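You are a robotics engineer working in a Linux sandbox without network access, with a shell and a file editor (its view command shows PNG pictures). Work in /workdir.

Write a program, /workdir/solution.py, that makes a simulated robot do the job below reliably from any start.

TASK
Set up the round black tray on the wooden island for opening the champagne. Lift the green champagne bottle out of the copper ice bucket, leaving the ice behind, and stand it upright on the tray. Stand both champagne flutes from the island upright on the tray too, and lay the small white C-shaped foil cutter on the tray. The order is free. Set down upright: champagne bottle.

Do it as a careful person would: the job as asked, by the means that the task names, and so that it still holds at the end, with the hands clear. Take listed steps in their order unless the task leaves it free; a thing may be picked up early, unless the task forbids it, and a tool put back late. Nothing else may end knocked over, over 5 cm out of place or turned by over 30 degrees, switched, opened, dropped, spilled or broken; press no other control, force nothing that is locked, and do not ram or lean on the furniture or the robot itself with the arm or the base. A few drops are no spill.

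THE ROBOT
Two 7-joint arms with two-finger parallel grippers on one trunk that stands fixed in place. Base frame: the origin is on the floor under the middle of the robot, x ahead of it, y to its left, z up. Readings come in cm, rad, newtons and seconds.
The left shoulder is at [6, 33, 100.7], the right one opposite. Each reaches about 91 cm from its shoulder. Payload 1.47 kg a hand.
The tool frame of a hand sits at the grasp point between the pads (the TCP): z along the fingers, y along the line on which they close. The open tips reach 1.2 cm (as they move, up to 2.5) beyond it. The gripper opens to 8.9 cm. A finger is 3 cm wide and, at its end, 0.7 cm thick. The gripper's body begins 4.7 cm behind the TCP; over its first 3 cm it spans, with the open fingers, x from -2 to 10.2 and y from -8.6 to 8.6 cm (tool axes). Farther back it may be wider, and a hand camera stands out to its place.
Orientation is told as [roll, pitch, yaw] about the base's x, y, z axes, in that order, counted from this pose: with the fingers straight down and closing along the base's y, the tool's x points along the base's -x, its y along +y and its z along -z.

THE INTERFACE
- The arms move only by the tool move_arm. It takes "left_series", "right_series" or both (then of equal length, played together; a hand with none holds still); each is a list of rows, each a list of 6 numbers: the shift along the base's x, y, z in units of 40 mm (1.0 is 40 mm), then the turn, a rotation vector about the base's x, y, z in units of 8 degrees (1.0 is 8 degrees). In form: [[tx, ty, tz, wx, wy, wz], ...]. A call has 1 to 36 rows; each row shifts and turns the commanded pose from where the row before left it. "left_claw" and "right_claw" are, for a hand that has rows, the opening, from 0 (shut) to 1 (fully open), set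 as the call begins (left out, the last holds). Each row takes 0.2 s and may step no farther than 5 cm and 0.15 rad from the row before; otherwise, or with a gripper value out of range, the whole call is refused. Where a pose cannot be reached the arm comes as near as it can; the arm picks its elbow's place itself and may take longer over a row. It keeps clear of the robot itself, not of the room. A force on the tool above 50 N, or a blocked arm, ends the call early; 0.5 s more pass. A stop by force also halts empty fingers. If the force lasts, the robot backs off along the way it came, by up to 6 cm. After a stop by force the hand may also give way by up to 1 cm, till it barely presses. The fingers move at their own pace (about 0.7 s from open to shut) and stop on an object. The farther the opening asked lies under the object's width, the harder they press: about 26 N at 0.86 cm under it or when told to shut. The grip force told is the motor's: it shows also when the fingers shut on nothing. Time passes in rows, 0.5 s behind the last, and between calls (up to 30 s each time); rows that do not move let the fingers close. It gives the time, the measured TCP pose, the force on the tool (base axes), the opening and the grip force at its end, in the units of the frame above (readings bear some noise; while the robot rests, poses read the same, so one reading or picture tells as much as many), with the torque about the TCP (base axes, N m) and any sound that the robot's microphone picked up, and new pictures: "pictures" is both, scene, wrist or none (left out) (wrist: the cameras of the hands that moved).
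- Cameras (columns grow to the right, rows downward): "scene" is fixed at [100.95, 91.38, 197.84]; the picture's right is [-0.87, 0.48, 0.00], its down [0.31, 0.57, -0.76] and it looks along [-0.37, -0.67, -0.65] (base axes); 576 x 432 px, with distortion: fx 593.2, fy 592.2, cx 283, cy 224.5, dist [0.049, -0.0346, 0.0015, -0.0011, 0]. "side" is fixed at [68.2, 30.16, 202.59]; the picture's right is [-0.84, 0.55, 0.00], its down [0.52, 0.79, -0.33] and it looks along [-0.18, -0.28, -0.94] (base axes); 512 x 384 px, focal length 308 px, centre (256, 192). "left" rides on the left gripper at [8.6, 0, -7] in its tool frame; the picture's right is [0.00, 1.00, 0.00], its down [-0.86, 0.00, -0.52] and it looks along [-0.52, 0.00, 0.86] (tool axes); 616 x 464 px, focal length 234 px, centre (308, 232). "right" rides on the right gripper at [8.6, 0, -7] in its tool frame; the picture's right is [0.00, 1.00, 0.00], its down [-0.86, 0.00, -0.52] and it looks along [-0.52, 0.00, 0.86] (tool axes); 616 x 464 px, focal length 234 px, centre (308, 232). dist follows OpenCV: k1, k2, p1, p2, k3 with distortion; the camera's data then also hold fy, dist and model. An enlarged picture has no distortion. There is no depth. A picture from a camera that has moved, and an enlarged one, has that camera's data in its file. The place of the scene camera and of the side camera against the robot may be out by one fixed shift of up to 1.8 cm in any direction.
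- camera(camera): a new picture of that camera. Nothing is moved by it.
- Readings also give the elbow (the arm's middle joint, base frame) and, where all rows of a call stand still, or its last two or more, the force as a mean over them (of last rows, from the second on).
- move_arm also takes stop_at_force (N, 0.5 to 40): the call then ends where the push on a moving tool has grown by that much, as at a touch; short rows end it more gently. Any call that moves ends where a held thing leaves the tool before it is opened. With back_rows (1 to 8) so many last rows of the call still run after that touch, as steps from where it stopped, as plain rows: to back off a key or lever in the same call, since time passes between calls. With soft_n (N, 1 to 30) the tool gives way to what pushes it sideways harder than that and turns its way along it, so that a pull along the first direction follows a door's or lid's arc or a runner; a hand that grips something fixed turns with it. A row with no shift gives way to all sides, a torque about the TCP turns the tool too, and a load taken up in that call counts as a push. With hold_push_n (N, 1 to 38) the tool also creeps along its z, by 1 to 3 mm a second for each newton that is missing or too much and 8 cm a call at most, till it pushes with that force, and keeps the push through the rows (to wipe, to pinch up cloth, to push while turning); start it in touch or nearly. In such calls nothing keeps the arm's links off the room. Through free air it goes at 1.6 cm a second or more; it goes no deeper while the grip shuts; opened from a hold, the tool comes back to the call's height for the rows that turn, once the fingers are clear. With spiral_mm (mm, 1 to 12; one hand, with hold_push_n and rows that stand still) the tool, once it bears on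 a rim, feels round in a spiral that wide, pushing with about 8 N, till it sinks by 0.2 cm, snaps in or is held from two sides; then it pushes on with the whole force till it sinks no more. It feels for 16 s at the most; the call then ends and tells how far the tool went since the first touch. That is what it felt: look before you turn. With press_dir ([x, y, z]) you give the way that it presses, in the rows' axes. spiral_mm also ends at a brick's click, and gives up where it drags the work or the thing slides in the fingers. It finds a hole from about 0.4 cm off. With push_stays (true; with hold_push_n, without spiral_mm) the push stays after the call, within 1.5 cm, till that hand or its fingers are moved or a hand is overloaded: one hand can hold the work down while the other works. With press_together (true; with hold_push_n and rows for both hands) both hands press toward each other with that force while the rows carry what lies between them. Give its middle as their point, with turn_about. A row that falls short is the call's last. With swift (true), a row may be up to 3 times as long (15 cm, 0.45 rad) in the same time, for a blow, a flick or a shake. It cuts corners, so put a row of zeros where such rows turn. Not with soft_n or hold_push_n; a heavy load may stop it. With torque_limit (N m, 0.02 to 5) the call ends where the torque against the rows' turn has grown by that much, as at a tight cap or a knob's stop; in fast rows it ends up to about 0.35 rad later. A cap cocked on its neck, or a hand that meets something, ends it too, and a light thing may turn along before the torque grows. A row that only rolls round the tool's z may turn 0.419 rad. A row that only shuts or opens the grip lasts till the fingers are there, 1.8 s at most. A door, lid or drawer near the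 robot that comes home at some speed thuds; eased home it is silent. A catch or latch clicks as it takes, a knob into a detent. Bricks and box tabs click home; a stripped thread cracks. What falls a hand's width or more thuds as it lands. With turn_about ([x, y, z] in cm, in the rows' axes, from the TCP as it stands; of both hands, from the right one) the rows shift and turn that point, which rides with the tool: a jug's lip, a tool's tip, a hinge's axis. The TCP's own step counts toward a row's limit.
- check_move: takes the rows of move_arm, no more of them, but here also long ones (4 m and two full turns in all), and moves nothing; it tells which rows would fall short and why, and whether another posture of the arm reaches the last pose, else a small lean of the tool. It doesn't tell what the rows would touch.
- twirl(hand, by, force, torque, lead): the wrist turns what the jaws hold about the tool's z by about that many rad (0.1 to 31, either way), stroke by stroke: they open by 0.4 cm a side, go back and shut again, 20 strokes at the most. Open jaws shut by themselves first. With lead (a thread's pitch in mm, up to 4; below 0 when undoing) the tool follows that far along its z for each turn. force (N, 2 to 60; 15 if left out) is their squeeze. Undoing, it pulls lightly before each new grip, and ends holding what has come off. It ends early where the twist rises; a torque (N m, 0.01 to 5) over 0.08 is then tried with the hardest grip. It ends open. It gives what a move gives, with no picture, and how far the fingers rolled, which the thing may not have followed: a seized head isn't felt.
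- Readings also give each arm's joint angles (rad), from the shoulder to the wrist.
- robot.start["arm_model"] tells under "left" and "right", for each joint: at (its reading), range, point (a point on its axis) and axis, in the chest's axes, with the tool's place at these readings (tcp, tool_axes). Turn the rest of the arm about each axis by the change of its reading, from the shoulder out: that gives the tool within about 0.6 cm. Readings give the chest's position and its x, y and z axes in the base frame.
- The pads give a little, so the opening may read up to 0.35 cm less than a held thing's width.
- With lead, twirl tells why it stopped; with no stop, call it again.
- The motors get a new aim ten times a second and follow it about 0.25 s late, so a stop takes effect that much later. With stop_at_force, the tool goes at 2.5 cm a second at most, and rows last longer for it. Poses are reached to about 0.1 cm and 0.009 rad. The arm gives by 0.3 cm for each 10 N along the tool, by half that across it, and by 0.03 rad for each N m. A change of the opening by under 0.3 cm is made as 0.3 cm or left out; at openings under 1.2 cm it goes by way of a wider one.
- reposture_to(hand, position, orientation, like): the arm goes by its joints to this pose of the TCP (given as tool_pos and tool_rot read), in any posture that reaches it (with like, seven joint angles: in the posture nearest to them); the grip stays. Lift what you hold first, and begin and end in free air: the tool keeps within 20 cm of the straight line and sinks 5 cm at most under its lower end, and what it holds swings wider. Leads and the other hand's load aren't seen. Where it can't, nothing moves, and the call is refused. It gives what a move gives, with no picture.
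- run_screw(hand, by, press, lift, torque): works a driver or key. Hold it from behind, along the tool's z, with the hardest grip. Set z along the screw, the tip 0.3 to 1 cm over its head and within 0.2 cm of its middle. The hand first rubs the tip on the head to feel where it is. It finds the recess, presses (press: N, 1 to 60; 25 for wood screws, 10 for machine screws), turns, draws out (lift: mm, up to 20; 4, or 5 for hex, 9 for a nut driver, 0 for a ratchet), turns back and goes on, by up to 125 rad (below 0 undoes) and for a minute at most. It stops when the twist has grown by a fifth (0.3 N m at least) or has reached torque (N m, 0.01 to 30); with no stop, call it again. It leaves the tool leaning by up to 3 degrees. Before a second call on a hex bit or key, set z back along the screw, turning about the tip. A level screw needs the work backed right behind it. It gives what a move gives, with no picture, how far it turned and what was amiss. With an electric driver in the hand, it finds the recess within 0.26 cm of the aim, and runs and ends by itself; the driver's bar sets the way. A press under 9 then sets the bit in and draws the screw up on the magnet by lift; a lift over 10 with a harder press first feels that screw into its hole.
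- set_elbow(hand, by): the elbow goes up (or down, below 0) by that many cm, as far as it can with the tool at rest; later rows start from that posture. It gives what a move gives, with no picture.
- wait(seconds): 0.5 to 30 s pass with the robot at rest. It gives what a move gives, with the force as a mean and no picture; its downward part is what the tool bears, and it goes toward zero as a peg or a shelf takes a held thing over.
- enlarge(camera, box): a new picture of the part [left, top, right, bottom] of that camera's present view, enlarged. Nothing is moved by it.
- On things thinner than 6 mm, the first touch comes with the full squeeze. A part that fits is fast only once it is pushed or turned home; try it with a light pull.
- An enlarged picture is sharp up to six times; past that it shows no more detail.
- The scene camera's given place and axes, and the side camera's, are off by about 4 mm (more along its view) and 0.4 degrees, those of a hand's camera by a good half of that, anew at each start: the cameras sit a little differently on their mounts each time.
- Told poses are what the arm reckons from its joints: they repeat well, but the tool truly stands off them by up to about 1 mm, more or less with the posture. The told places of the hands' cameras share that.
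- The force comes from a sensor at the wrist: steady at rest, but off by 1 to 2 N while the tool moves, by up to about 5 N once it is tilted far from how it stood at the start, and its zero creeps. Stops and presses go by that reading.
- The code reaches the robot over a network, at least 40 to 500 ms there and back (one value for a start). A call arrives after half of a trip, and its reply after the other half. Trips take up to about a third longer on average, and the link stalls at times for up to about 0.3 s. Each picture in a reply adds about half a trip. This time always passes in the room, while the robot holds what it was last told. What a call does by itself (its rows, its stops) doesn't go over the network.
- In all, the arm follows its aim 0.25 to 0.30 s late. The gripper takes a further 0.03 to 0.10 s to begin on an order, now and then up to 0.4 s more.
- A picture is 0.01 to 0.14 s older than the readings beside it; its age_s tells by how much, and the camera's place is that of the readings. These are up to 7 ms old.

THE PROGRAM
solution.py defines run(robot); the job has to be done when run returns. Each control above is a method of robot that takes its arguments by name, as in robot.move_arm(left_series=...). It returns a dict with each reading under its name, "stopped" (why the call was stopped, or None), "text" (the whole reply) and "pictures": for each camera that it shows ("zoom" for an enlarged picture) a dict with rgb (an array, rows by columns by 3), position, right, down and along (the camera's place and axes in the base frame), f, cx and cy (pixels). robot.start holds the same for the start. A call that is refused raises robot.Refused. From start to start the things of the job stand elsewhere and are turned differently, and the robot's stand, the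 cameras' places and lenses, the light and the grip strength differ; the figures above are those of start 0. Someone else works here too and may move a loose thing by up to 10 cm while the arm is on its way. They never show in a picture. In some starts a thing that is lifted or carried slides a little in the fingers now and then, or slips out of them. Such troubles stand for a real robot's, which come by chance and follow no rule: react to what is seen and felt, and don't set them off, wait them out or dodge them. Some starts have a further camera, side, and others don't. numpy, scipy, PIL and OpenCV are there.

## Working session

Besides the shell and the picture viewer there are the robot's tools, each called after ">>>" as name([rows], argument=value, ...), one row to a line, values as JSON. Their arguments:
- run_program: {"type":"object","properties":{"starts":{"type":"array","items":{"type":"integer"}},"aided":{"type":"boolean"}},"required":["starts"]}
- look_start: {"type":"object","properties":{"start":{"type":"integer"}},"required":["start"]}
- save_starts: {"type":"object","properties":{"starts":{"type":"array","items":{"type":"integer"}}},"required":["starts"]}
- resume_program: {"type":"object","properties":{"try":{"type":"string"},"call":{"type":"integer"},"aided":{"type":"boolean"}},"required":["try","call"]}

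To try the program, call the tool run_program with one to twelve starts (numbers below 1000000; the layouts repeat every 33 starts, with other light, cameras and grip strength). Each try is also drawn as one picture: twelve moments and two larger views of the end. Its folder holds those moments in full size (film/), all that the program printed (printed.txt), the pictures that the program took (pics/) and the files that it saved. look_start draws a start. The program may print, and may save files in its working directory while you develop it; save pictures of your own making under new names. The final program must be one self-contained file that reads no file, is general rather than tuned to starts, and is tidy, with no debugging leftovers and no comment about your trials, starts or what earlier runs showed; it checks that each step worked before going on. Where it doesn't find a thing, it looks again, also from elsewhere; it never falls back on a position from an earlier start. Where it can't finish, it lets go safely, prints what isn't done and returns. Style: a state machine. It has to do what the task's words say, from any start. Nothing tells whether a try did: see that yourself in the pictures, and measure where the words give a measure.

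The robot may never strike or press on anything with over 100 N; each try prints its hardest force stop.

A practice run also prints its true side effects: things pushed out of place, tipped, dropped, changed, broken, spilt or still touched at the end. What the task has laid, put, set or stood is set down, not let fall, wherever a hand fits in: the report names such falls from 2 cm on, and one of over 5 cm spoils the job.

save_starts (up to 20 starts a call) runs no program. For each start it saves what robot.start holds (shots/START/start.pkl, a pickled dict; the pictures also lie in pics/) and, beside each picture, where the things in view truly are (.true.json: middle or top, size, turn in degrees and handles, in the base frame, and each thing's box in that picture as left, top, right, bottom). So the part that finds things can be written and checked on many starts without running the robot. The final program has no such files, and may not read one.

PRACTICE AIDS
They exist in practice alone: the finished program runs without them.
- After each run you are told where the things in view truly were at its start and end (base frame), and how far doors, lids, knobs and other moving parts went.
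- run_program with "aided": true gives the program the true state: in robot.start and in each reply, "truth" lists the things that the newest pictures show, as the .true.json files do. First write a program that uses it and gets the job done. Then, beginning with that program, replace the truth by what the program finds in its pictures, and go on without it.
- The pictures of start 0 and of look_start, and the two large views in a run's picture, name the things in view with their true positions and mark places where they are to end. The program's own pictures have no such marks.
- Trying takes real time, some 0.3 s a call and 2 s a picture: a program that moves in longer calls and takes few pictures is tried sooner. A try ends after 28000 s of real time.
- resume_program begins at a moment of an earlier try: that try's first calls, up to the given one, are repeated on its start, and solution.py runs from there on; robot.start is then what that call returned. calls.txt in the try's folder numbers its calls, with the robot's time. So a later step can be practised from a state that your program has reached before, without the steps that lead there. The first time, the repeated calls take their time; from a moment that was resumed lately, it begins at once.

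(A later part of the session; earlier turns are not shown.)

```bash
cd /workdir && wc -l dev/core.py && cat dev/core.py | head -520
```

```text
875 dev/core.py
"""Sets up the tray for opening the champagne.

The right hand moves the bottle, the left hand the flutes and the foil cutter.
All things are found by matching their shapes in the hand cameras' pictures.

Units are cm, rad and N, in the base frame.
  place: (x, y, z, yaw) of a thing's foot
  pose:  (x, y, z, azimuth, pitch) of a hand; the fingers close along a level line
  grip:  (ahead, left, up, turn, pitch) of a hand against the thing that it takes
"""
from collections import namedtuple
from dataclasses import dataclass

import cv2
import numpy as np
from scipy.spatial.transform import Rotation

QUARTER = np.pi / 2


# ---------------------------------------------------------------- geometry

def unit(vectors):
    return vectors / np.maximum(np.linalg.norm(vectors, axis=-1, keepdims=True), 1e-9)


def direction(angle):
    return np.stack([np.cos(angle), np.sin(angle)], -1)


def wrapped(angle):
    return (angle + np.pi) % (2 * np.pi) - np.pi


def apart(a, b):
    """Level distance between places or poses."""
    return np.linalg.norm(a[..., :2] - b[..., :2], axis=-1)


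def columns(*values):
    return np.stack(np.broadcast_arrays(*values), -1).astype(float)


def shifted(pose, ahead=0.0, up=0.0):
    x, y, z, azimuth, pitch = np.moveaxis(pose, -1, 0)
    return columns(x + ahead * np.cos(azimuth), y + ahead * np.sin(azimuth), z + up, azimuth, pitch)


def tool_axes(pose):
    azimuth, pitch = pose[..., 3], pose[..., 4]
    z = columns(np.cos(azimuth) * np.cos(pitch), np.sin(azimuth) * np.cos(pitch), -np.sin(pitch))
    y = columns(np.sin(azimuth), -np.cos(azimuth), 0)
    return np.stack([np.cross(y, z), y, z], -1)


def hand_pose(place, grip):
    azimuth = place[..., 3] + grip[..., 3]
    at = place[..., :2] + grip[..., :1] * direction(azimuth) + grip[..., 1:2] * direction(azimuth + QUARTER)
    return columns(at[..., 0], at[..., 1], place[..., 2] + grip[..., 2], azimuth, grip[..., 4])


def held_place(pose, grip):
    at = pose[:2] - grip[0] * direction(pose[3]) - grip[1] * direction(pose[3] + QUARTER)
    return np.r_[at, pose[2] - grip[2], pose[3] - grip[3]]


def progress(path):
    """The way done at each pose of a path; 0.04 rad count as much as 1 cm."""
    moves = np.diff(path, axis=0)
    lengths = np.maximum(np.linalg.norm(moves[:, :3], axis=1), np.linalg.norm(moves[:, 3:], axis=1) / 0.04)
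    return np.r_[0, np.cumsum(lengths + 1e-6)]


def resampled(path, shares):
    done = progress(path)
    return np.stack([np.interp(shares * done[-1], done, column) for column in path.T], -1)


def legs(path, length):
    count = int(np.ceil(progress(path)[-1] / length))
    return resampled(path, np.linspace(0, 1, 4 * count + 1)[1:]).reshape(count, 4, -1)


def clearance(centres, radii, posts):
    """Least distance between spheres and upright cylinders (x, y, radius, top)."""
    posts = np.reshape(posts, (-1, 4))
    aside = apart(centres[..., None, :], posts) - posts[:, 2]
    above = centres[..., None, 2] - posts[:, 3]
    distance = np.hypot(np.maximum(aside, 0), np.maximum(above, 0)) + np.minimum(np.maximum(aside, above), 0)
    return (distance - radii[:, None]).min(axis=(-1, -2), initial=50.0)


# ---------------------------------------------------------------- shapes
# A round thing is described by marks (height, radius, slope, angle, side, weight).
# The angle counts from the side that faces the camera; a mark without one lies on the silhouette.

def flank(profile, heights, weight=1.0):
    def radius(height):
        return np.interp(height, *np.transpose(profile))
    return [(h, radius(h), (radius(h + 0.1) - radius(h - 0.1)) / 0.2, np.nan, side, weight)
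            for h in heights for side in (1, -1)]


def ring(height, radius, degrees, weight=1.0):
    return [(height, radius, 0.0, np.radians(d), side, weight) for d in degrees for side in (1, -1)]


def c_pattern(wall):
    """Points (x, y, whiteness) of a C that opens toward x, from half of its wall (x, y, half width)."""
    points = np.mgrid[-4.05:4.1:0.45, -4.05:4.1:0.45].reshape(2, -1).T
    points = points[np.hypot(*points.T) < 4.0]
    x, y, width = [np.interp(np.linspace(0, len(wall) - 1, 40), range(len(wall)), c) for c in np.transpose(wall)]
    inside = (width - np.hypot(points[:, :1] - x, np.abs(points[:, 1:]) - y)).max(1)
    return np.float32(np.c_[points, np.clip(inside / 0.4 + 0.5, 0, 1)])


FLUTE_PROFILE = [(13.0, 0.4), (15.0, 3.1), (28.5, 2.65)]
FLUTE_MARKS = np.float32(
    flank(FLUTE_PROFILE, np.arange(16.5, 28, 1.4)) + flank(FLUTE_PROFILE, (13.7, 14.3), 0.7)
    + ring(28.5, 2.65, range(9, 180, 18)) + ring(15.8, 3.08, (15, 45, 75), 0.5)
    + ring(0.1, 3.7, range(15, 150, 30), 0.4))
BOTTLE_PROFILE = [(8, 4.4), (12, 4.25), (14, 4.05), (17, 3.33), (19, 2.55), (20, 2.25),
                  (23, 1.69), (25, 1.5), (27, 1.5), (28.3, 1.9), (32, 1.62)]
BOTTLE_MARKS = np.float32(
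    flank(BOTTLE_PROFILE, np.arange(17.5, 27)) + flank(BOTTLE_PROFILE, (9, 11, 13, 15, 30.3, 31.4), 0.7)
    + ring(17.15, 3.27, (12, 36, 60)) + ring(18.6, 2.68, (12, 36, 60))
    + ring(28.2, 1.85, (15, 45)) + ring(32.2, 1.5, (110, 138, 166)))
BOTTLE_GLASS = np.float32([mark for h in (9, 11, 13, 15) for mark in ring(h, 4.1, (15, 45))])
TRAY_MARKS = np.float32(ring(2.4, 17.2, range(65, 180, 10)))
CUTTER_RINGS = np.float32(ring(0.8, 2.35, range(11, 180, 22)) + ring(0.8, 3.9, range(11, 180, 22))
                          + ring(0.8, 0.6, (45, 135)))
CUTTER_PATTERN = c_pattern([(-2.55, 0, 0.55), (-2.15, 1.0, 0.55), (-1.45, 1.8, 0.5), (-0.5, 2.3, 0.45),
                            (0.45, 2.45, 0.4), (1.5, 2.25, 0.3), (2.1, 2.2, 0.2)])


# ---------------------------------------------------------------- seeing

def blurred(image, sigma):
    return cv2.GaussianBlur(image, (0, 0), sigma)


class View:
    """One picture of a hand camera. Its scores tell how well a thing fits at each of many places:
    about 0.5 where it is, about 0 where it is not or cannot be seen. Scores of views add up."""

    def __init__(self, picture, tcp, axes, gap):
        self.position = np.float32(picture['position'])
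        self.focal = picture['f']
        lens = np.array([[self.focal, 0, picture['cx']], [0, self.focal, picture['cy']], [0, 0, 1]])
        self.matrix = np.float32(lens @ [picture['right'], picture['down'], picture['along']])
        tone = blurred(np.log(np.float32(picture['rgb']) + 25), 0.7)
        red, green, blue = tone.transpose(2, 0, 1)
        self.layers = {'edges': self.edge_field(tone), 'free': self.beside_gripper(red.shape, tcp, axes, gap),
                       'wood': 2 * red - blue, 'white': blue.copy(),
                       'green': np.clip(10 * (green - np.maximum(red, blue)), 0, 1)}

    @staticmethod
    def edge_field(tone):
        """Edge directions as double angles; faint glass edges count nearly as much as strong ones."""
        gx, gy = cv2.Sobel(tone, -1, 1, 0, scale=0.125), cv2.Sobel(tone, -1, 0, 1, scale=0.125)
        field = blurred(np.dstack([(gx * gx - gy * gy).sum(2), (2 * gx * gy).sum(2)]), 0.8)
        strength = blurred((gx * gx + gy * gy).sum(2), 0.8)
        return field / (strength + 0.3 * blurred(strength, 4.0) + 2 * np.median(strength) + 1e-4)[..., None]

    def beside_gripper(self, shape, tcp, axes, gap):
        half, tip = gap / 2, 2.6 - 1.3 * (gap / FULL_GAP) ** 2
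        pad = [(x, half + y, tip - z) for x in (-1.6, 1.6) for y, z in ((0, 0), (0.8, 0), (0, 4.5), (1.7, 4.5))]
        link = [(x, half + y, tip - z) for x in (-1.9, 1.9) for y, z in ((0, 4), (1.7, 4.6), (3.5, 7.8), (-1.5, 7.8))]
        body = [(x, y, z) for x in (0.0, 3.6) for y in (0.0, 4.2) for z in (-4.7, -7.5)]
        free = np.zeros(shape, np.float32)
        free[1:-1, 1:-1] = 1
        for part in (pad, link, body):
            for side in (1, -1):
                pixels, _ = self.project(tcp + (np.array(part) * [1, side, 1]) @ axes.T)
                cv2.fillConvexPoly(free, cv2.convexHull(np.int32(pixels)), 0)
        return cv2.erode(free, np.ones((5, 5)))

    def project(self, points):
        rays = (np.float32(points) - self.position) @ self.matrix.T
        depth = np.maximum(rays[..., 2], 0.01)
        return np.clip(rays[..., :2] / depth[..., None], -9999, 9999), depth

    def sample(self, layer, pixels, blur=0):
        key = (layer, blur) if blur else layer
        if key not in self.layers:
            self.layers[key] = blurred(self.layers[layer], blur)
        return cv2.remap(self.layers[key], np.ascontiguousarray(pixels), None, cv2.INTER_LINEAR)

    def trace(self, places, marks):
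        """Where the marks appear, the way that their edges run there, and the weights of those in sight."""
        height, radius, slope, angle, side, weight = marks.T
        offset = self.position - places[:, :3]
        distance = np.maximum(np.hypot(offset[:, :1], offset[:, 1:2]), 1e-3)
        ex, ey = offset[:, :1] / distance, offset[:, 1:2] / distance
        grazing = (radius + slope * (offset[:, 2:] - height)) / distance
        on_ring = np.isfinite(angle)
        cos = np.where(on_ring, np.cos(np.nan_to_num(angle)), np.clip(grazing, -1, 1))
        sin = side * np.sqrt(1 - cos * cos)
        rx, ry = cos * ex - sin * ey, cos * ey + sin * ex
        pixels, depth = self.project(places[:, None, :3] + np.dstack([radius * rx, radius * ry, height + 0 * rx]))
        runs = np.dstack([np.where(on_ring, -ry, slope * rx), np.where(on_ring, rx, slope * ry), ~on_ring + 0 * rx])
        runs = runs @ self.matrix.T
        seen = np.where(depth < 12, (depth > 3) & (np.abs(pixels).max(-1) < 9999), self.sample('free', pixels))
        seen = seen * (on_ring | (np.abs(grazing) < 1))
        return pixels, runs[..., :2] - pixels * runs[..., 2:], seen * (weight / weight.sum())

    def shows(self, place, marks):
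        return self.trace(np.float32([place]), marks)[2].sum() > 0.5

    def outline(self, places, marks, step):
        pixels, runs, weights = self.trace(places, marks)
        distance = np.linalg.norm(places[:, :3].mean(0) + [0, 0, 20] - self.position)
        field = self.sample('edges', pixels, float(np.clip(round(0.8 * step * self.focal / distance) / 2, 0.5, 5)))
        u, v = runs.transpose(2, 0, 1)
        agreement = -(field[..., 0] * (u * u - v * v) + field[..., 1] * 2 * u * v) / (u * u + v * v + 1e-9)
        return ((agreement - 0.1) * weights).sum(1)

    def flute(self, places, step):
        return self.outline(places, FLUTE_MARKS, step)

    def green_glass(self, places, step):
        pixels, _, weights = self.trace(places, BOTTLE_GLASS)
        return (self.sample('green', pixels, 2) * weights).sum(1)

    def bottle(self, places, step):
        return self.outline(places, BOTTLE_MARKS, step) + 0.15 * self.green_glass(places, step)

    def tray(self, places, step):
        band = np.float32([0, max(0.7 * step, 0.35), 0, 0, 0, 0])
        inner, _, inner_weights = self.trace(places, TRAY_MARKS - band)
        outer, _, outer_weights = self.trace(places, TRAY_MARKS + band)
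        contrast = np.tanh((self.sample('wood', outer) - self.sample('wood', inner)) / 1.2)
        return (contrast * np.minimum(inner_weights, outer_weights)).sum(1)

    def white_ring(self, places, step):
        pixels, _, weights = self.trace(places, CUTTER_RINGS)
        white, radius = self.sample('white', pixels), CUTTER_RINGS[:, 1]
        ground = np.maximum(white[:, radius > 3].mean(1), white[:, radius < 1].mean(1))
        wall = white[:, (radius > 1) & (radius < 3)]
        return np.tanh(2 * (wall - ground[:, None])).mean(1) * weights.sum(1) ** 4

    def cutter(self, places, step):
        x, y, pattern = CUTTER_PATTERN.T
        cos, sin = np.cos(places[:, 3:]), np.sin(places[:, 3:])
        pixels, _ = self.project(places[:, None, :3] + np.dstack([cos * x - sin * y, sin * x + cos * y, 0.9 + 0 * x * sin]))
        seen = self.sample('free', pixels) + 1e-6

        def mean(values):
            return (seen * values).sum(1, keepdims=True) / seen.sum(1, keepdims=True)
        white = self.sample('white', pixels, 0.8)
        white, pattern = white - mean(white), pattern - mean(pattern)
        likeness = mean(white * pattern) / np.sqrt((mean(white ** 2) + 0.01) * (mean(pattern ** 2) + 0.005))
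        return (likeness[:, 0] - 0.3) * np.minimum(1.4 * seen.mean(1), 1)


Find = namedtuple('Find', 'place score')
FAINT, CLEAR, CERTAIN = 0.18, 0.3, 0.5


def scan(views, score, centre, reach, step):
    """Scores a grid of places about the centre."""
    steps = step * np.array([1, 1, 1, 0.4])
    counts = np.round(reach / steps)
    ticks = [middle + size * np.arange(-count, count + 1) for middle, size, count in zip(centre, steps, counts)]
    places = np.float32(np.stack(np.meshgrid(*ticks), -1).reshape(-1, 4))
    chunks = np.array_split(places, len(places) // 4000 + 1)
    return places, sum(np.concatenate([score(view, chunk, step) for chunk in chunks]) for view in views)


def refine(views, score, centre, reach, step):
    """The best place within reach of the centre."""
    while True:
        places, scores = scan(views, score, centre, np.array(reach), step)
        centre = places[scores.argmax()].astype(float)
        if step < 0.08:
            return Find(centre, float(scores.max()))
        reach, step = np.minimum(reach, 1.3 * step * np.array([1, 1, 1, 0.4])), step / 2.4


def seek(views, kind, centre, reach, tries):
    """Separate places within reach where a thing of this kind may be, the best first."""
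    places, scores = scan(views, kind.cue, centre, np.r_[reach, 0], kind.step)
    leeway = np.minimum(kind.leeway, (99, 99, reach[2], 99))
    finds = []
    for _ in range(tries):
        seed = places[scores.argmax()]
        scores[apart(places, seed) < kind.foot] = -99
        finds.append(refine(views, kind.score, seed, leeway, min(kind.leeway[0] / 2, 0.6)))
    finds.sort(key=lambda find: -find.score)
    return [find for i, find in enumerate(finds) if all(apart(find.place, f.place) > kind.foot for f in finds[:i])]


# ---------------------------------------------------------------- things

@dataclass(frozen=True, eq=False)
class Kind:
    name: str
    foot: float             # radius of what it stands on
    marks: np.ndarray       # what has to be in sight to judge it
    cue: object             # score that finds it roughly, on a grid of this step
    step: float
    score: object           # score that finds it exactly, this near to the cue
    leeway: tuple
    posts: tuple = ()       # upright cylinders (radius, height) that enclose it
    opening: float = 0.0    # gap to go round it with
    squeeze: float = 0.0    # gap asked for to hold it
    gaps: tuple = ()        # range of the gap while it is held
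    touch: float = 0.0      # force that tells that it stands
    spots: tuple = ()       # wished spots on the tray, (away, left) as the left shoulder sees them


FULL_GAP = 8.9
TRAY = Kind('tray', 17.5, TRAY_MARKS, View.tray, 2.0, View.tray, (2, 2, 2, 0))
BOTTLE = Kind('bottle', 4.4, BOTTLE_MARKS, View.green_glass, 2.0, View.bottle, (4, 4, 6, 0),
              posts=((4.5, 15.0), (3.2, 19.0), (2.3, 32.4)), opening=FULL_GAP, squeeze=0.0, gaps=(3.0, 3.9),
              touch=8.0, spots=((2.5, -9.5),))
FLUTE = Kind('flute', 3.7, FLUTE_MARKS, View.flute, 0.55, View.flute, (0.6, 0.6, 0.6, 0),
             posts=((3.2, 28.6), (3.7, 1.0)), opening=FULL_GAP, squeeze=4.4, gaps=(5.0, 6.3),
             touch=3.0, spots=((8.5, 4.0), (-2.5, 9.7)))
CUTTER = Kind('foil cutter', 3.2, CUTTER_RINGS, View.white_ring, 0.6, View.cutter, (1.2, 1.2, 0, np.pi),
              opening=3.2, squeeze=0.0, gaps=(0.7, 1.8), touch=3.0, spots=((-9.7, -2.7),))

TRAY_FLOOR, TRAY_INSIDE, TRAY_SPOTS = 0.4, 16.4, 10.3
BUCKET_RADIUS, BUCKET_HEIGHT = 12.5, 22.5
NECK_HEIGHT, UNDER_HOOD, BOWL_HEIGHT, FINGERTIP = 25.4, 26.6, 25.0, 2.5
CARRY_HEIGHT = 4.0
MOVED, MOST_MOVED, MOST_SLIDE = 1.5, 12.0, 1.3
MOST_TRIES, MOST_TROUBLES, MOST_STEPS = 6, 8, 400


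class Thing:
    def __init__(self, kind):
        self.kind, self.place, self.seen, self.tries = kind, None, False, 0


def stand_off(kind, pose, share=1.0):
    """The pose from which the open hand goes straight in to a grip, or a share of the way out to it."""
    if kind is FLUTE:
        level = np.clip((0.6 - pose[..., 4]) / 0.4, 0, 1)
        back, up = 4.0 + 4.0 * level, 7.5 - 3.0 * level
    else:
        back, up = (8.0, 4.0) if kind is BOTTLE else (0.0, 12.0)
    return shifted(pose, -back * share, up * share)


# ---------------------------------------------------------------- arms

UPPER_ARM, FOREARM, WRIST_BACK, WRIST_ASIDE = 29.8, 35.1, 24.7, 7.6

# Poses high above all things, for the left and the right hand: (bearing, distance from the shoulder, z, pitch).
NEAR_LOOKOUT = ((-0.1, 27, 131, QUARTER), (0.1, 27, 131, QUARTER))
WIDE_LOOKOUT = ((0.08, 39, 136, 0.8), (-0.5, 30, 138, 0.7))
TRAY_LOOKOUT = ((-0.2, 31, 138, 0.6), (0.1, 32, 138, 0.6))
SPARE_LOOKOUTS = (((-0.5, 38, 136, 1.0), (-0.15, 40, 139, 0.8)), ((0.3, 30, 136, 1.0), (-0.75, 26, 138, 0.8)))


class Stuck(Exception):
    """A move did not end where it should."""


class Link:
    """The robot and its newest readings."""

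    def __init__(self, robot):
        self.robot, self.now = robot, robot.start

    def play(self, series, **options):
        """Plays rows for one or both hands; tells why they were stopped, if so."""
        count = max(map(len, series.values()))
        padded = {hand: np.vstack([rows, np.zeros((count - len(rows), 6))]) for hand, rows in series.items()}
        for first in range(0, count, 36):
            part = {f'{hand}_series': rows[first:first + 36].tolist() for hand, rows in padded.items()}
            self.now = self.robot.move_arm(**part, **options)
            if self.now['stopped']:
                break
        return self.now['stopped']


class Arm:
    def __init__(self, link, hand):
        self.link, self.hand = link, hand
        model = link.now['arm_model'][hand]
        self.shoulder = np.add(link.now['chest position'], model['point'][1])
        self.roll_sign = -np.sign(np.dot(model['axis'][6], self.axes()[:, 2]))

    def read(self, name):
        return np.array(self.link.now[f'{self.hand}_{name}'], float)

    def gap(self):
        return float(self.read('finger_gap'))

    def support(self):
        """Upward force on the tool."""
        return self.read('ft_force')[2]

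    def axes(self):
        return Rotation.from_euler('xyz', self.read('tool_rot')).as_matrix() @ np.diag([-1, 1, -1])

    def bearing(self, point):
        return np.arctan2(point[..., 1] - self.shoulder[1], point[..., 0] - self.shoulder[0])

    def pose(self):
        position, (x, y, z) = self.read('tool_pos'), self.axes().T
        rolled = self.bearing(position) + self.roll_sign * self.read('joint angles')[6]
        return np.r_[position, rolled + wrapped(np.arctan2(y[0], -y[1]) - rolled), np.arctan2(-z[2], x[2])]

    def lookout(self, lookouts):
        bearing, distance, z, pitch = lookouts[self.hand == 'right']
        return np.r_[self.shoulder[:2] + distance * direction(bearing), z, bearing, pitch]

    def view(self):
        picture = self.link.robot.camera(camera=self.hand)['pictures'][self.hand]
        return View(picture, self.read('tool_pos'), self.axes(), self.gap())

    def wrist(self, poses):
        """The wrist's centre and the axis about which the arm folds."""
        along, bearing = tool_axes(poses)[..., 2], self.bearing(poses)
        hinge = columns(np.sin(bearing), -np.cos(bearing), 0)
        return poses[..., :3] - WRIST_BACK * along - WRIST_ASIDE * unit(np.cross(hinge, along)), hinge

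    def strain(self, poses):
        """Cost of poses for which the arm is stretched out or folded up."""
        span = np.linalg.norm(self.wrist(poses)[0] - self.shoulder, axis=-1)
        return (0.05 * np.maximum(span - 60, 0) ** 2 + 50 * np.maximum(span - 64.6, 0)
                + 0.03 * np.maximum(27 - span, 0) ** 2 + 10 * np.maximum(17 - span, 0))

    def body(self, poses, gap):
        """Spheres that enclose the hand and the forearm."""
        pairs = [(gap / 2 + 0.3, 0.5, 1.7), (gap / 2 + 1.3, -3.0, 2.0), (gap / 2 + 2.7, -6.2, 1.8),
                 (2.5, -7.7, 3.2), (1.5, -12.0, 4.3)]
        hand = np.array([(0, side * y, z, radius) for y, z, radius in pairs for side in (-1, 1)]
                        + [(-4.5, 0, -10.8, 3.0), (8.4, 0, -7.5, 2.8)]
                        + [(0, 0, -17.0, 4.5), (0, 0, -21.5, 4.5), (0, 0, -26.0, 4.8)])
        centres = poses[..., None, :3] + np.einsum('...ij,kj->...ki', tool_axes(poses), hand[:, :3])
        wrist, hinge = self.wrist(poses)
        span = wrist - self.shoulder
        length = np.clip(np.linalg.norm(span, axis=-1, keepdims=True), 12, UPPER_ARM + FOREARM)
        along = (UPPER_ARM ** 2 - FOREARM ** 2 + length ** 2) / (2 * length)
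        across = np.sqrt(np.maximum(UPPER_ARM ** 2 - along ** 2, 0))
        elbow = self.shoulder + along * unit(span) + across * unit(np.cross(hinge, span))
        forearm = [wrist + k * (elbow - wrist) + aside * hinge for k in (0, 0.2, 0.45, 0.7, 1) for aside in (-4, 4)]
        return np.concatenate([centres, np.stack(forearm, -2)], -2), np.r_[hand[:, 3], np.full(len(forearm), 5.0)]

    def rows(self, waypoints, step):
        """Rows through the waypoints, about a step long, with a soft start and end."""
        path = np.vstack([self.pose(), *waypoints])
        count = int(np.ceil(progress(path)[-1] / step)) + 2
        pace = np.minimum(np.minimum(np.arange(1, count + 1), np.arange(count, 0, -1)), 3)
        poses = resampled(path, np.r_[0, np.cumsum(pace)] / pace.sum())
        axes = tool_axes(poses)
        axes[0] = self.axes()
        turns = Rotation.from_matrix(axes[1:] @ axes[:-1].transpose(0, 2, 1)).as_rotvec()
        return np.c_[np.diff(poses[:, :3], axis=0) / 4, np.degrees(turns) / 8]

    def confirm(self, goal):
        if progress(np.array([self.pose(), goal]))[-1] > 2.0:
            raise Stuck(self.link.now['stopped'] or f'the {self.hand} hand fell short')

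    def move(self, *waypoints, step=2.0):
        self.link.play({self.hand: self.rows(waypoints, step)})
        self.confirm(waypoints[-1])

    def feel(self, up, force, step=0.3):
        """Moves up or down until something is touched; tells whether it was."""
        rows = self.rows([shifted(self.pose(), up=up)], step)
        return bool(self.link.play({self.hand: rows}, stop_at_force=force))

    def set_gap(self, gap):
        self.link.play({self.hand: np.zeros((3, 6))}, **{f'{self.hand}_claw': float(np.clip(gap / FULL_GAP, 0, 1))})
        return self.gap()


# ---------------------------------------------------------------- the job

class Job:
    """The state machine. Each state does one step, checks it and returns the next state."""

    def __init__(self, robot):
        self.link = Link(robot)
        self.arms = self.left, self.right = Arm(self.link, 'left'), Arm(self.link, 'right')
        self.tray = Thing(TRAY)
        self.things = [Thing(BOTTLE), Thing(FLUTE), Thing(FLUTE), Thing(CUTTER)]
        self.bucket = None
        self.arm, self.thing, self.grip = self.right, None, None
        self.holding, self.trail = False, []
        self.first_height = self.unloaded = self.carry_z = 0.0
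        self.inspected, self.troubles = False, 0

    # What is known about the things

    def known(self, but=None):
        return [thing for thing in self.things if thing.place is not None and thing is not but]

    def table(self):
        return self.tray.place[2]

    def on_tray(self, thing):
        return thing.place is not None and apart(thing.place, self.tray.place) < TRAY_INSIDE - thing.kind.foot

    def ground(self, place):
        return self.table() + TRAY_FLOOR * (apart(place, self.tray.place) < TRAY_INSIDE)

    def in_bucket(self, thing):
        return thing.kind is BOTTLE and thing.place[2] > self.table() + 4

    def note(self, thing, place):
        if thing is self.tray and thing.place is not None:
            for rider in filter(self.on_tray, self.known(self.thing if self.holding else None)):
                rider.place[:2] += place[:2] - thing.place[:2]
        thing.place, thing.seen = place, True
        if self.in_bucket(thing):
            self.bucket = place.copy()

    def identify(self, views):
        """Searches the whole work space; tells whether everything was found."""
        for thing in self.things:
            thing.seen = False
        best = seek(views, TRAY, (62, -4, 87, 0), (40, 46, 15), 2)[0]
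        if best.score < CERTAIN:
            return False
```

```bash
cd /workdir && sed -n '521,1200p' dev/core.py
```

```text
        self.note(self.tray, best.place)
        for kind, rise in ((BOTTLE, 6), (FLUTE, 0), (CUTTER, 0)):
            for find in seek(views, kind, (62, -5, self.table() + rise, 0), (44, 65, rise), 5):
                open_ones = [thing for thing in self.things if thing.kind is kind and not thing.seen]
                if open_ones and find.score > CERTAIN:
                    self.note(min(open_ones, key=lambda t: 30 if t.place is None else apart(t.place, find.place)),
                              find.place)
        return all(thing.seen for thing in self.things)

    def track(self, view):
        """Follows the things that are no longer where they were; tells whether there were any."""
        changed = False
        for thing in [self.tray] + self.known(self.thing if self.holding else None):
            kind = thing.kind
            if not view.shows(thing.place, kind.marks):
                continue
            here = refine([view], kind.score, thing.place, (MOVED, MOVED, 0.5, 0.3 * (kind is CUTTER)), 0.4)
            if here.score > CLEAR:
                continue
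            twins = [other.place for other in self.known(thing) if other.kind is kind]
            for find in seek([view], kind, thing.place, (MOST_MOVED, MOST_MOVED, 0), 3):
                if find.score > max(CLEAR, 2 * here.score) and all(apart(find.place, twin) > 5 for twin in twins):
                    self.note(thing, find.place)
                    changed = True
                    break
        return changed

    def measure(self, views):
        """Fits the chosen thing closely; tells whether the newest view shows it there."""
        kind = self.thing.kind
        place = refine(views, kind.score, self.thing.place, (MOVED, MOVED, 1.2, 0.3 * (kind is CUTTER)), 0.3).place
        if refine(views[-1:], kind.score, place, (0.3, 0.3, 0, 0), 0.15).score < FAINT:
            return False
        self.note(self.thing, place)
        return True

    def measure_held_flute(self, view):
        """Updates how far below the fingers the flute's foot hangs; tells whether it hangs upright."""
        pose = self.arm.pose()
        find = refine([view], View.flute, held_place(pose, self.grip) - (0, 0, 1.8, 0), (1.2, 1.2, 3.0, 0), 0.25)
        if find.score > FAINT:
            self.grip[2] = pose[2] - find.place[2]
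        return find.score > FAINT

    def gripped(self):
        low, high = self.thing.kind.gaps
        return low < self.arm.gap() < high

    def hangs_well(self, view):
        """Tells whether the lifted thing is still in the hand about as it was taken."""
        well = self.gripped()
        if self.thing.kind is BOTTLE:
            well = well and self.arm.support() < self.unloaded - 6
        if self.thing.kind is FLUTE:
            well = well and self.measure_held_flute(view) and self.grip[2] < self.first_height + MOST_SLIDE
        self.thing.place = held_place(self.arm.pose(), self.grip)
        return well

    # Planning

    def hazard(self, arm, poses, gap, but=None, loaded=False):
        """Cost of poses that strain the arm or bring it, or its load, near to a thing."""
        centres, radii = arm.body(poses, gap)
        if loaded and self.thing.kind.posts:
            drops = np.arange(0, self.grip[2] - 3, 3.5)
            centres = np.concatenate([centres, poses[..., None, :3] - drops[:, None] * [0, 0, 1]], -2)
            radii = np.r_[radii, np.full(len(drops), self.thing.kind.foot)]
        posts = [(*thing.place[:2], radius, thing.place[2] + height)
                 for thing in self.known(but) for radius, height in thing.kind.posts]
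        if self.bucket is not None:
            posts.append((*self.bucket[:2], BUCKET_RADIUS, self.table() + BUCKET_HEIGHT))
        room = clearance(centres, radii, posts)
        return 0.2 * np.maximum(5 - room, 0) ** 2 + 30 * np.maximum(1 - room, 0) + arm.strain(poses)

    def entry_hazard(self, arm, thing, poses):
        return sum(weight * self.hazard(arm, stand_off(thing.kind, poses, share), thing.kind.opening, thing)
                   for share, weight in ((0, 1.0), (0.5, 0.3), (1, 1.0)))

    def route(self, goal):
        """A path of the working hand to the goal, bent through two points to keep clear of the things."""
        start, random = self.arm.pose(), np.random.default_rng(0)
        best = np.linspace(start, goal, 4)
        spread = (10, 10, 0, 0.2, 0) if self.holding else (10, 10, 8, 0.2, 0.15)
        for scale in (1.0, 1.0, 0.6, 0.4, 0.25):
            paths = np.tile(best, (60, 1, 1))
            paths[1:, 1:3] += scale * random.normal(size=(59, 2, 5)) * spread
            paths[..., 2] = np.maximum(paths[..., 2], min(start[2], goal[2]))
            paths[..., 4] = np.clip(paths[..., 4], min(start[4], goal[4]), max(start[4], goal[4], 1.0))
            poses = np.concatenate(np.linspace(paths[:, :-1], paths[:, 1:], 9), axis=1)
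            hazard = self.hazard(self.arm, poses, self.arm.gap(), self.thing if self.holding else None, self.holding)
            length = np.linalg.norm(np.diff(paths, axis=1) * (1, 1, 1, 15, 15), axis=2).sum(1)
            best = paths[np.argmin(hazard.max(1) + 2 * hazard.mean(1) + 0.03 * length)]
        return best

    def wished_spots(self, kind):
        away = unit(self.tray.place[:2] - self.left.shoulder[:2])
        return self.tray.place[:2] + np.array(kind.spots) @ [away, (-away[1], away[0])]

    def plan_grip(self, arm, thing):
        """The best grip on a thing, and its cost."""
        kind, straight = thing.kind, arm.bearing(thing.place) - thing.place[3]
        if kind is CUTTER:
            twists = wrapped(np.array([0, 0, np.pi, np.pi]) - straight)
            grips = columns((0.6, 0.6, -0.6, -0.6), (2.2, -2.2, 2.2, -2.2), FINGERTIP, straight + twists, QUARTER)
            to_tray = apart(hand_pose(thing.place, grips), self.tray.place)
            cost = 0.3 * twists ** 2 + 0.5 * np.maximum(6 - np.abs(to_tray - TRAY.foot), 0) ** 2
        else:
            pitches = (0.0, 0.1) if kind is BOTTLE else (0.6, 0.9, 0.75, 0.45, 0.35, 0.25, 0.15, 0.05)
            twists, pitch = [values.ravel() for values in np.meshgrid(np.arange(-8, 9) * 0.15, pitches)]
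            depth, height = (0.0, NECK_HEIGHT) if kind is BOTTLE else (0.5, BOWL_HEIGHT)
            grips = columns(-depth * np.cos(pitch), 0, height + depth * np.sin(pitch), straight + twists, pitch)
            cost = 3 * twists ** 2 + 4 * (pitch - pitches[0]) ** 2
        for spot in self.wished_spots(kind):
            over_spot = columns(*spot, self.table() + CARRY_HEIGHT + grips[:, 2], arm.bearing(spot), grips[:, 4])
            cost = cost + arm.strain(over_spot)
        cost = cost + self.entry_hazard(arm, thing, hand_pose(thing.place, grips))
        return grips[cost.argmin()], cost.min()

    def crowding(self, places):
        """How far the held thing, standing at these places, would reach into the room of the others."""
        return sum(np.maximum(self.thing.kind.foot + other.kind.foot + 1.5 - apart(places, other.place), 0)
                   for other in self.known(self.thing))

    def plan_spot(self):
        """The hand's pose that stands the held thing on a free spot of the tray."""
        kind = self.thing.kind
        wished = self.wished_spots(kind)
        offsets = np.mgrid[-10:11:2, -10:11:2].reshape(2, -1).T
        spots = np.vstack([wished, self.tray.place[:2] + offsets[np.hypot(*offsets.T) < TRAY_SPOTS]])[:, None]
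        twists = np.arange(-6, 7) * (0.4 if kind is CUTTER else 0.15)
        yaws = self.arm.bearing(spots) + twists - self.grip[3]
        poses = hand_pose(columns(spots[..., 0], spots[..., 1], self.table() + TRAY_FLOOR, yaws), self.grip)
        liking = (0.15 * apart(spots, wished) ** 2 + 3 * np.arange(len(wished))).min(1, keepdims=True)
        cost = (liking + 30 * self.crowding(spots) + (0.3 if kind is CUTTER else 3) * twists ** 2
                + self.entry_hazard(self.arm, self.thing, poses))
        return poses.reshape(-1, 5)[cost.argmin()]

    def can_stand(self, place):
        return (abs(apart(place, self.tray.place) - TRAY.foot + 0.5) > self.thing.kind.foot + 1.5
                and not self.crowding(place)
                and (self.bucket is None or apart(place, self.bucket) > BUCKET_RADIUS + self.thing.kind.foot))

    # Moves that several states share

    def move_both(self, paths):
        self.link.play({arm.hand: arm.rows(path, 3.2) for arm, path in zip(self.arms, paths)})
        for arm, path in zip(self.arms, paths):
            arm.confirm(path[-1])

    def park(self):
        if self.tray.place is not None:
            self.arm.move(*self.route(self.arm.lookout(TRAY_LOOKOUT))[1:], step=3.0)

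    def lower(self, floor):
        """Lowers the held thing toward a floor until it stands; tells whether it touched."""
        height = self.arm.pose()[2] - self.grip[2] - floor
        if height > CARRY_HEIGHT + 1:
            self.arm.move(shifted(self.arm.pose(), up=CARRY_HEIGHT - height))
        return self.arm.feel(-min(height, CARRY_HEIGHT + 1) - 2.0, self.thing.kind.touch)

    def take_weight_off(self):
        for _ in range(8):
            if self.arm.support() > self.unloaded - 1.0:
                break
            self.arm.move(shifted(self.arm.pose(), up=-0.2))

    def seat_under_hood(self):
        """Slides loose fingers up the neck to the foil hood, so that the bottle has no room to slip down."""
        self.arm.set_gap(self.arm.gap() + 0.3)
        touched = self.arm.feel(2.8, 3.0, step=0.15)
        if touched:
            self.arm.set_gap(BOTTLE.squeeze)
            self.grip[2] = UNDER_HOOD
        return touched

    # States

    def unfold(self):
        """Raises both hands above all things before they turn."""
        paths = []
        for arm in self.arms:
            pose, goal = arm.pose(), arm.lookout(NEAR_LOOKOUT)
            risen = np.r_[0.9 * pose[:2] + 0.1 * arm.shoulder[:2], goal[2] - 0.5, pose[3:]]
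            paths.append([risen, np.r_[goal[:3], pose[3:]]])
        self.move_both(paths)
        return self.survey

    def survey(self):
        """Looks from lookout after lookout until everything is found."""
        self.park()
        views = []
        for number, lookouts in enumerate((NEAR_LOOKOUT, WIDE_LOOKOUT, TRAY_LOOKOUT) + SPARE_LOOKOUTS):
            self.move_both([[arm.lookout(lookouts)] for arm in self.arms])
            views += [arm.view() for arm in self.arms]
            if number >= 2 and self.identify(views):
                break
        self.move_both([[arm.lookout(TRAY_LOOKOUT)] for arm in self.arms])
        self.inspected = True
        return self.choose if self.tray.place is not None else self.finish

    def choose(self):
        """The bottle comes first, then whatever is easiest to get at."""
        waiting = [thing for thing in self.known()
                   if thing.seen and not self.on_tray(thing) and thing.tries < MOST_TRIES]
        if not waiting:
            return self.finish if self.inspected else self.survey
        arm = self.right if waiting[0].kind is BOTTLE else self.left
        if arm is not self.arm:
            self.park()
        self.arm = arm
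        self.thing = waiting[0] if arm is self.right else min(waiting, key=lambda thing: (
            self.plan_grip(arm, thing)[1] + 0.05 * apart(thing.place, arm.shoulder) * (thing.kind is FLUTE)))
        self.thing.tries += 1
        self.inspected = False
        return self.approach

    def approach(self):
        """Brings the open hand in front of the thing, with looks on the way."""
        self.grip, _ = self.plan_grip(self.arm, self.thing)
        if abs(self.arm.gap() - self.thing.kind.opening) > 0.3:
            self.arm.set_gap(self.thing.kind.opening)
        for leg in legs(self.route(stand_off(self.thing.kind, hand_pose(self.thing.place, self.grip))), 16):
            self.arm.move(*leg, step=3.0)
            if self.track(self.arm.view()):
                return self.approach
        return self.close_in

    def close_in(self):
        """Goes round the thing in short steps, measuring it before each."""
        kind, start, views = self.thing.kind, self.arm.pose(), []
        for share in (0.7, 0.4, 0.0):
            views.append(self.arm.view())
            changed = self.track(views[-1])
            if changed or not self.measure(views):
                self.arm.move(start)
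                return self.choose if changed or len(views) > 1 else self.survey
            last = 0.25 if kind is CUTTER else 0.0
            self.arm.move(stand_off(kind, hand_pose(self.thing.place, self.grip), max(share, last)))
        return self.grasp

    def grasp(self):
        kind, arm = self.thing.kind, self.arm
        self.unloaded = arm.support()
        if kind is CUTTER:
            if not arm.feel(-5.0, 4.0):
                return self.release
            self.thing.place[2] = arm.pose()[2] - FINGERTIP
            arm.move(shifted(arm.pose(), up=0.25))
            self.grip[2] = FINGERTIP + 0.25
        arm.set_gap(kind.squeeze)
        taken = self.gripped()
        if taken and kind is BOTTLE:
            taken = self.seat_under_hood() and self.gripped()
        if taken and kind is FLUTE:
            taken = self.measure_held_flute(arm.view())
        if not taken:
            return self.release
        place = self.thing.place = held_place(arm.pose(), self.grip)
        if not self.in_bucket(self.thing):
            self.tray.place[2] += place[2] - self.ground(place)
        self.carry_z = self.table() + (BUCKET_HEIGHT + 3 if self.in_bucket(self.thing) else CARRY_HEIGHT)
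        self.holding, self.trail, self.first_height = True, [place], self.grip[2]
        return self.lift

    def lift(self):
        pose = self.arm.pose()
        self.arm.move(shifted(pose, up=2.0), step=0.6)
        self.arm.move(np.r_[pose[:2], self.carry_z + self.grip[2], pose[3:]], step=1.5)
        return self.carry if self.hangs_well(self.arm.view()) else self.put_back

    def carry(self):
        """Carries the thing over its spot, checking the hold and the tray after each short leg."""
        watcher = self.left if self.arm is self.right else self.right
        self.track(watcher.view())
        goal = self.plan_spot()
        goal[2] = self.arm.pose()[2]
        for leg in legs(self.route(goal), 9):
            leg[:, 2] = self.carry_z + self.grip[2]
            self.arm.move(*leg)
            view = self.arm.view()
            if not self.hangs_well(view):
                return self.put_back
            self.trail.append(self.thing.place)
            if self.track(view):
                return self.carry
        return self.carry if self.track(watcher.view()) else self.set_down

    def set_down(self):
        floor = self.table() + TRAY_FLOOR
        touched = self.lower(floor)
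        if not self.gripped():
            return self.release
        if not touched or self.arm.pose()[2] - self.grip[2] > floor + 1.6:
            self.thing.tries += 1
            self.arm.move(np.r_[self.arm.pose()[:2], self.carry_z + self.grip[2], self.arm.pose()[3:]])
            return self.carry if self.thing.tries < MOST_TRIES else self.put_back
        self.take_weight_off()
        return self.release

    def put_back(self):
        """Stands a badly held thing on the nearest clear ground of the way it came, to take it anew."""
        if not self.gripped():
            return self.release
        place = held_place(self.arm.pose(), self.grip)
        while apart(place, self.trail[0]) > 1 and not self.can_stand(place):
            place = self.trail.pop() if len(self.trail) > 1 else self.trail[0]
            self.arm.move(hand_pose(np.r_[place[:2], self.carry_z, place[3]], self.grip), step=1.5)
        if self.lower(self.trail[0][2] if apart(place, self.trail[0]) <= 1 else self.ground(place)):
            self.take_weight_off()
        return self.release

    def release(self):
        """Opens the hand, draws it back and looks where the thing stands."""
        kind, arm = self.thing.kind, self.arm
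        if self.holding:
            place = self.thing.place = held_place(arm.pose(), self.grip)
            place[2] = self.trail[0][2] if apart(place, self.trail[0]) < 3 else self.ground(place)
            if kind is BOTTLE and self.gripped():
                arm.set_gap(arm.gap() + 0.5)
                arm.move(shifted(arm.pose(), up=-0.8), step=0.3)
        self.holding = False
        arm.set_gap(kind.opening)
        arm.move(stand_off(kind, arm.pose()))
        view = arm.view()
        self.track(view)
        return self.choose if self.measure([view]) else self.survey

    def recover(self):
        """Goes on after a move that was stopped."""
        self.troubles += 1
        if self.troubles > MOST_TROUBLES:
            return self.finish
        if self.holding:
            return self.put_back
        return self.survey if self.thing is None else self.choose

    def finish(self):
        """Leaves nothing in the hands and tells what is not done."""
        if self.holding and self.arm.feel(-30.0, self.thing.kind.touch):
            self.arm.set_gap(self.thing.kind.opening)
            self.arm.feel(10.0, 10.0)
        undone = [thing.kind.name for thing in self.things if not (thing.seen and self.on_tray(thing))]
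        print('Not seen on the tray: ' + ', '.join(undone) if undone else 'The tray is set up.')


def run(robot):
    job = Job(robot)
    state, steps = job.unfold, 0
    while state:
        steps += 1
        try:
            state = state() if steps < MOST_STEPS else job.finish()
        except (Stuck, robot.Refused) as trouble:
            print(f'Trouble in {state.__name__}: {trouble}')
            state = job.recover if steps < MOST_STEPS else None
```

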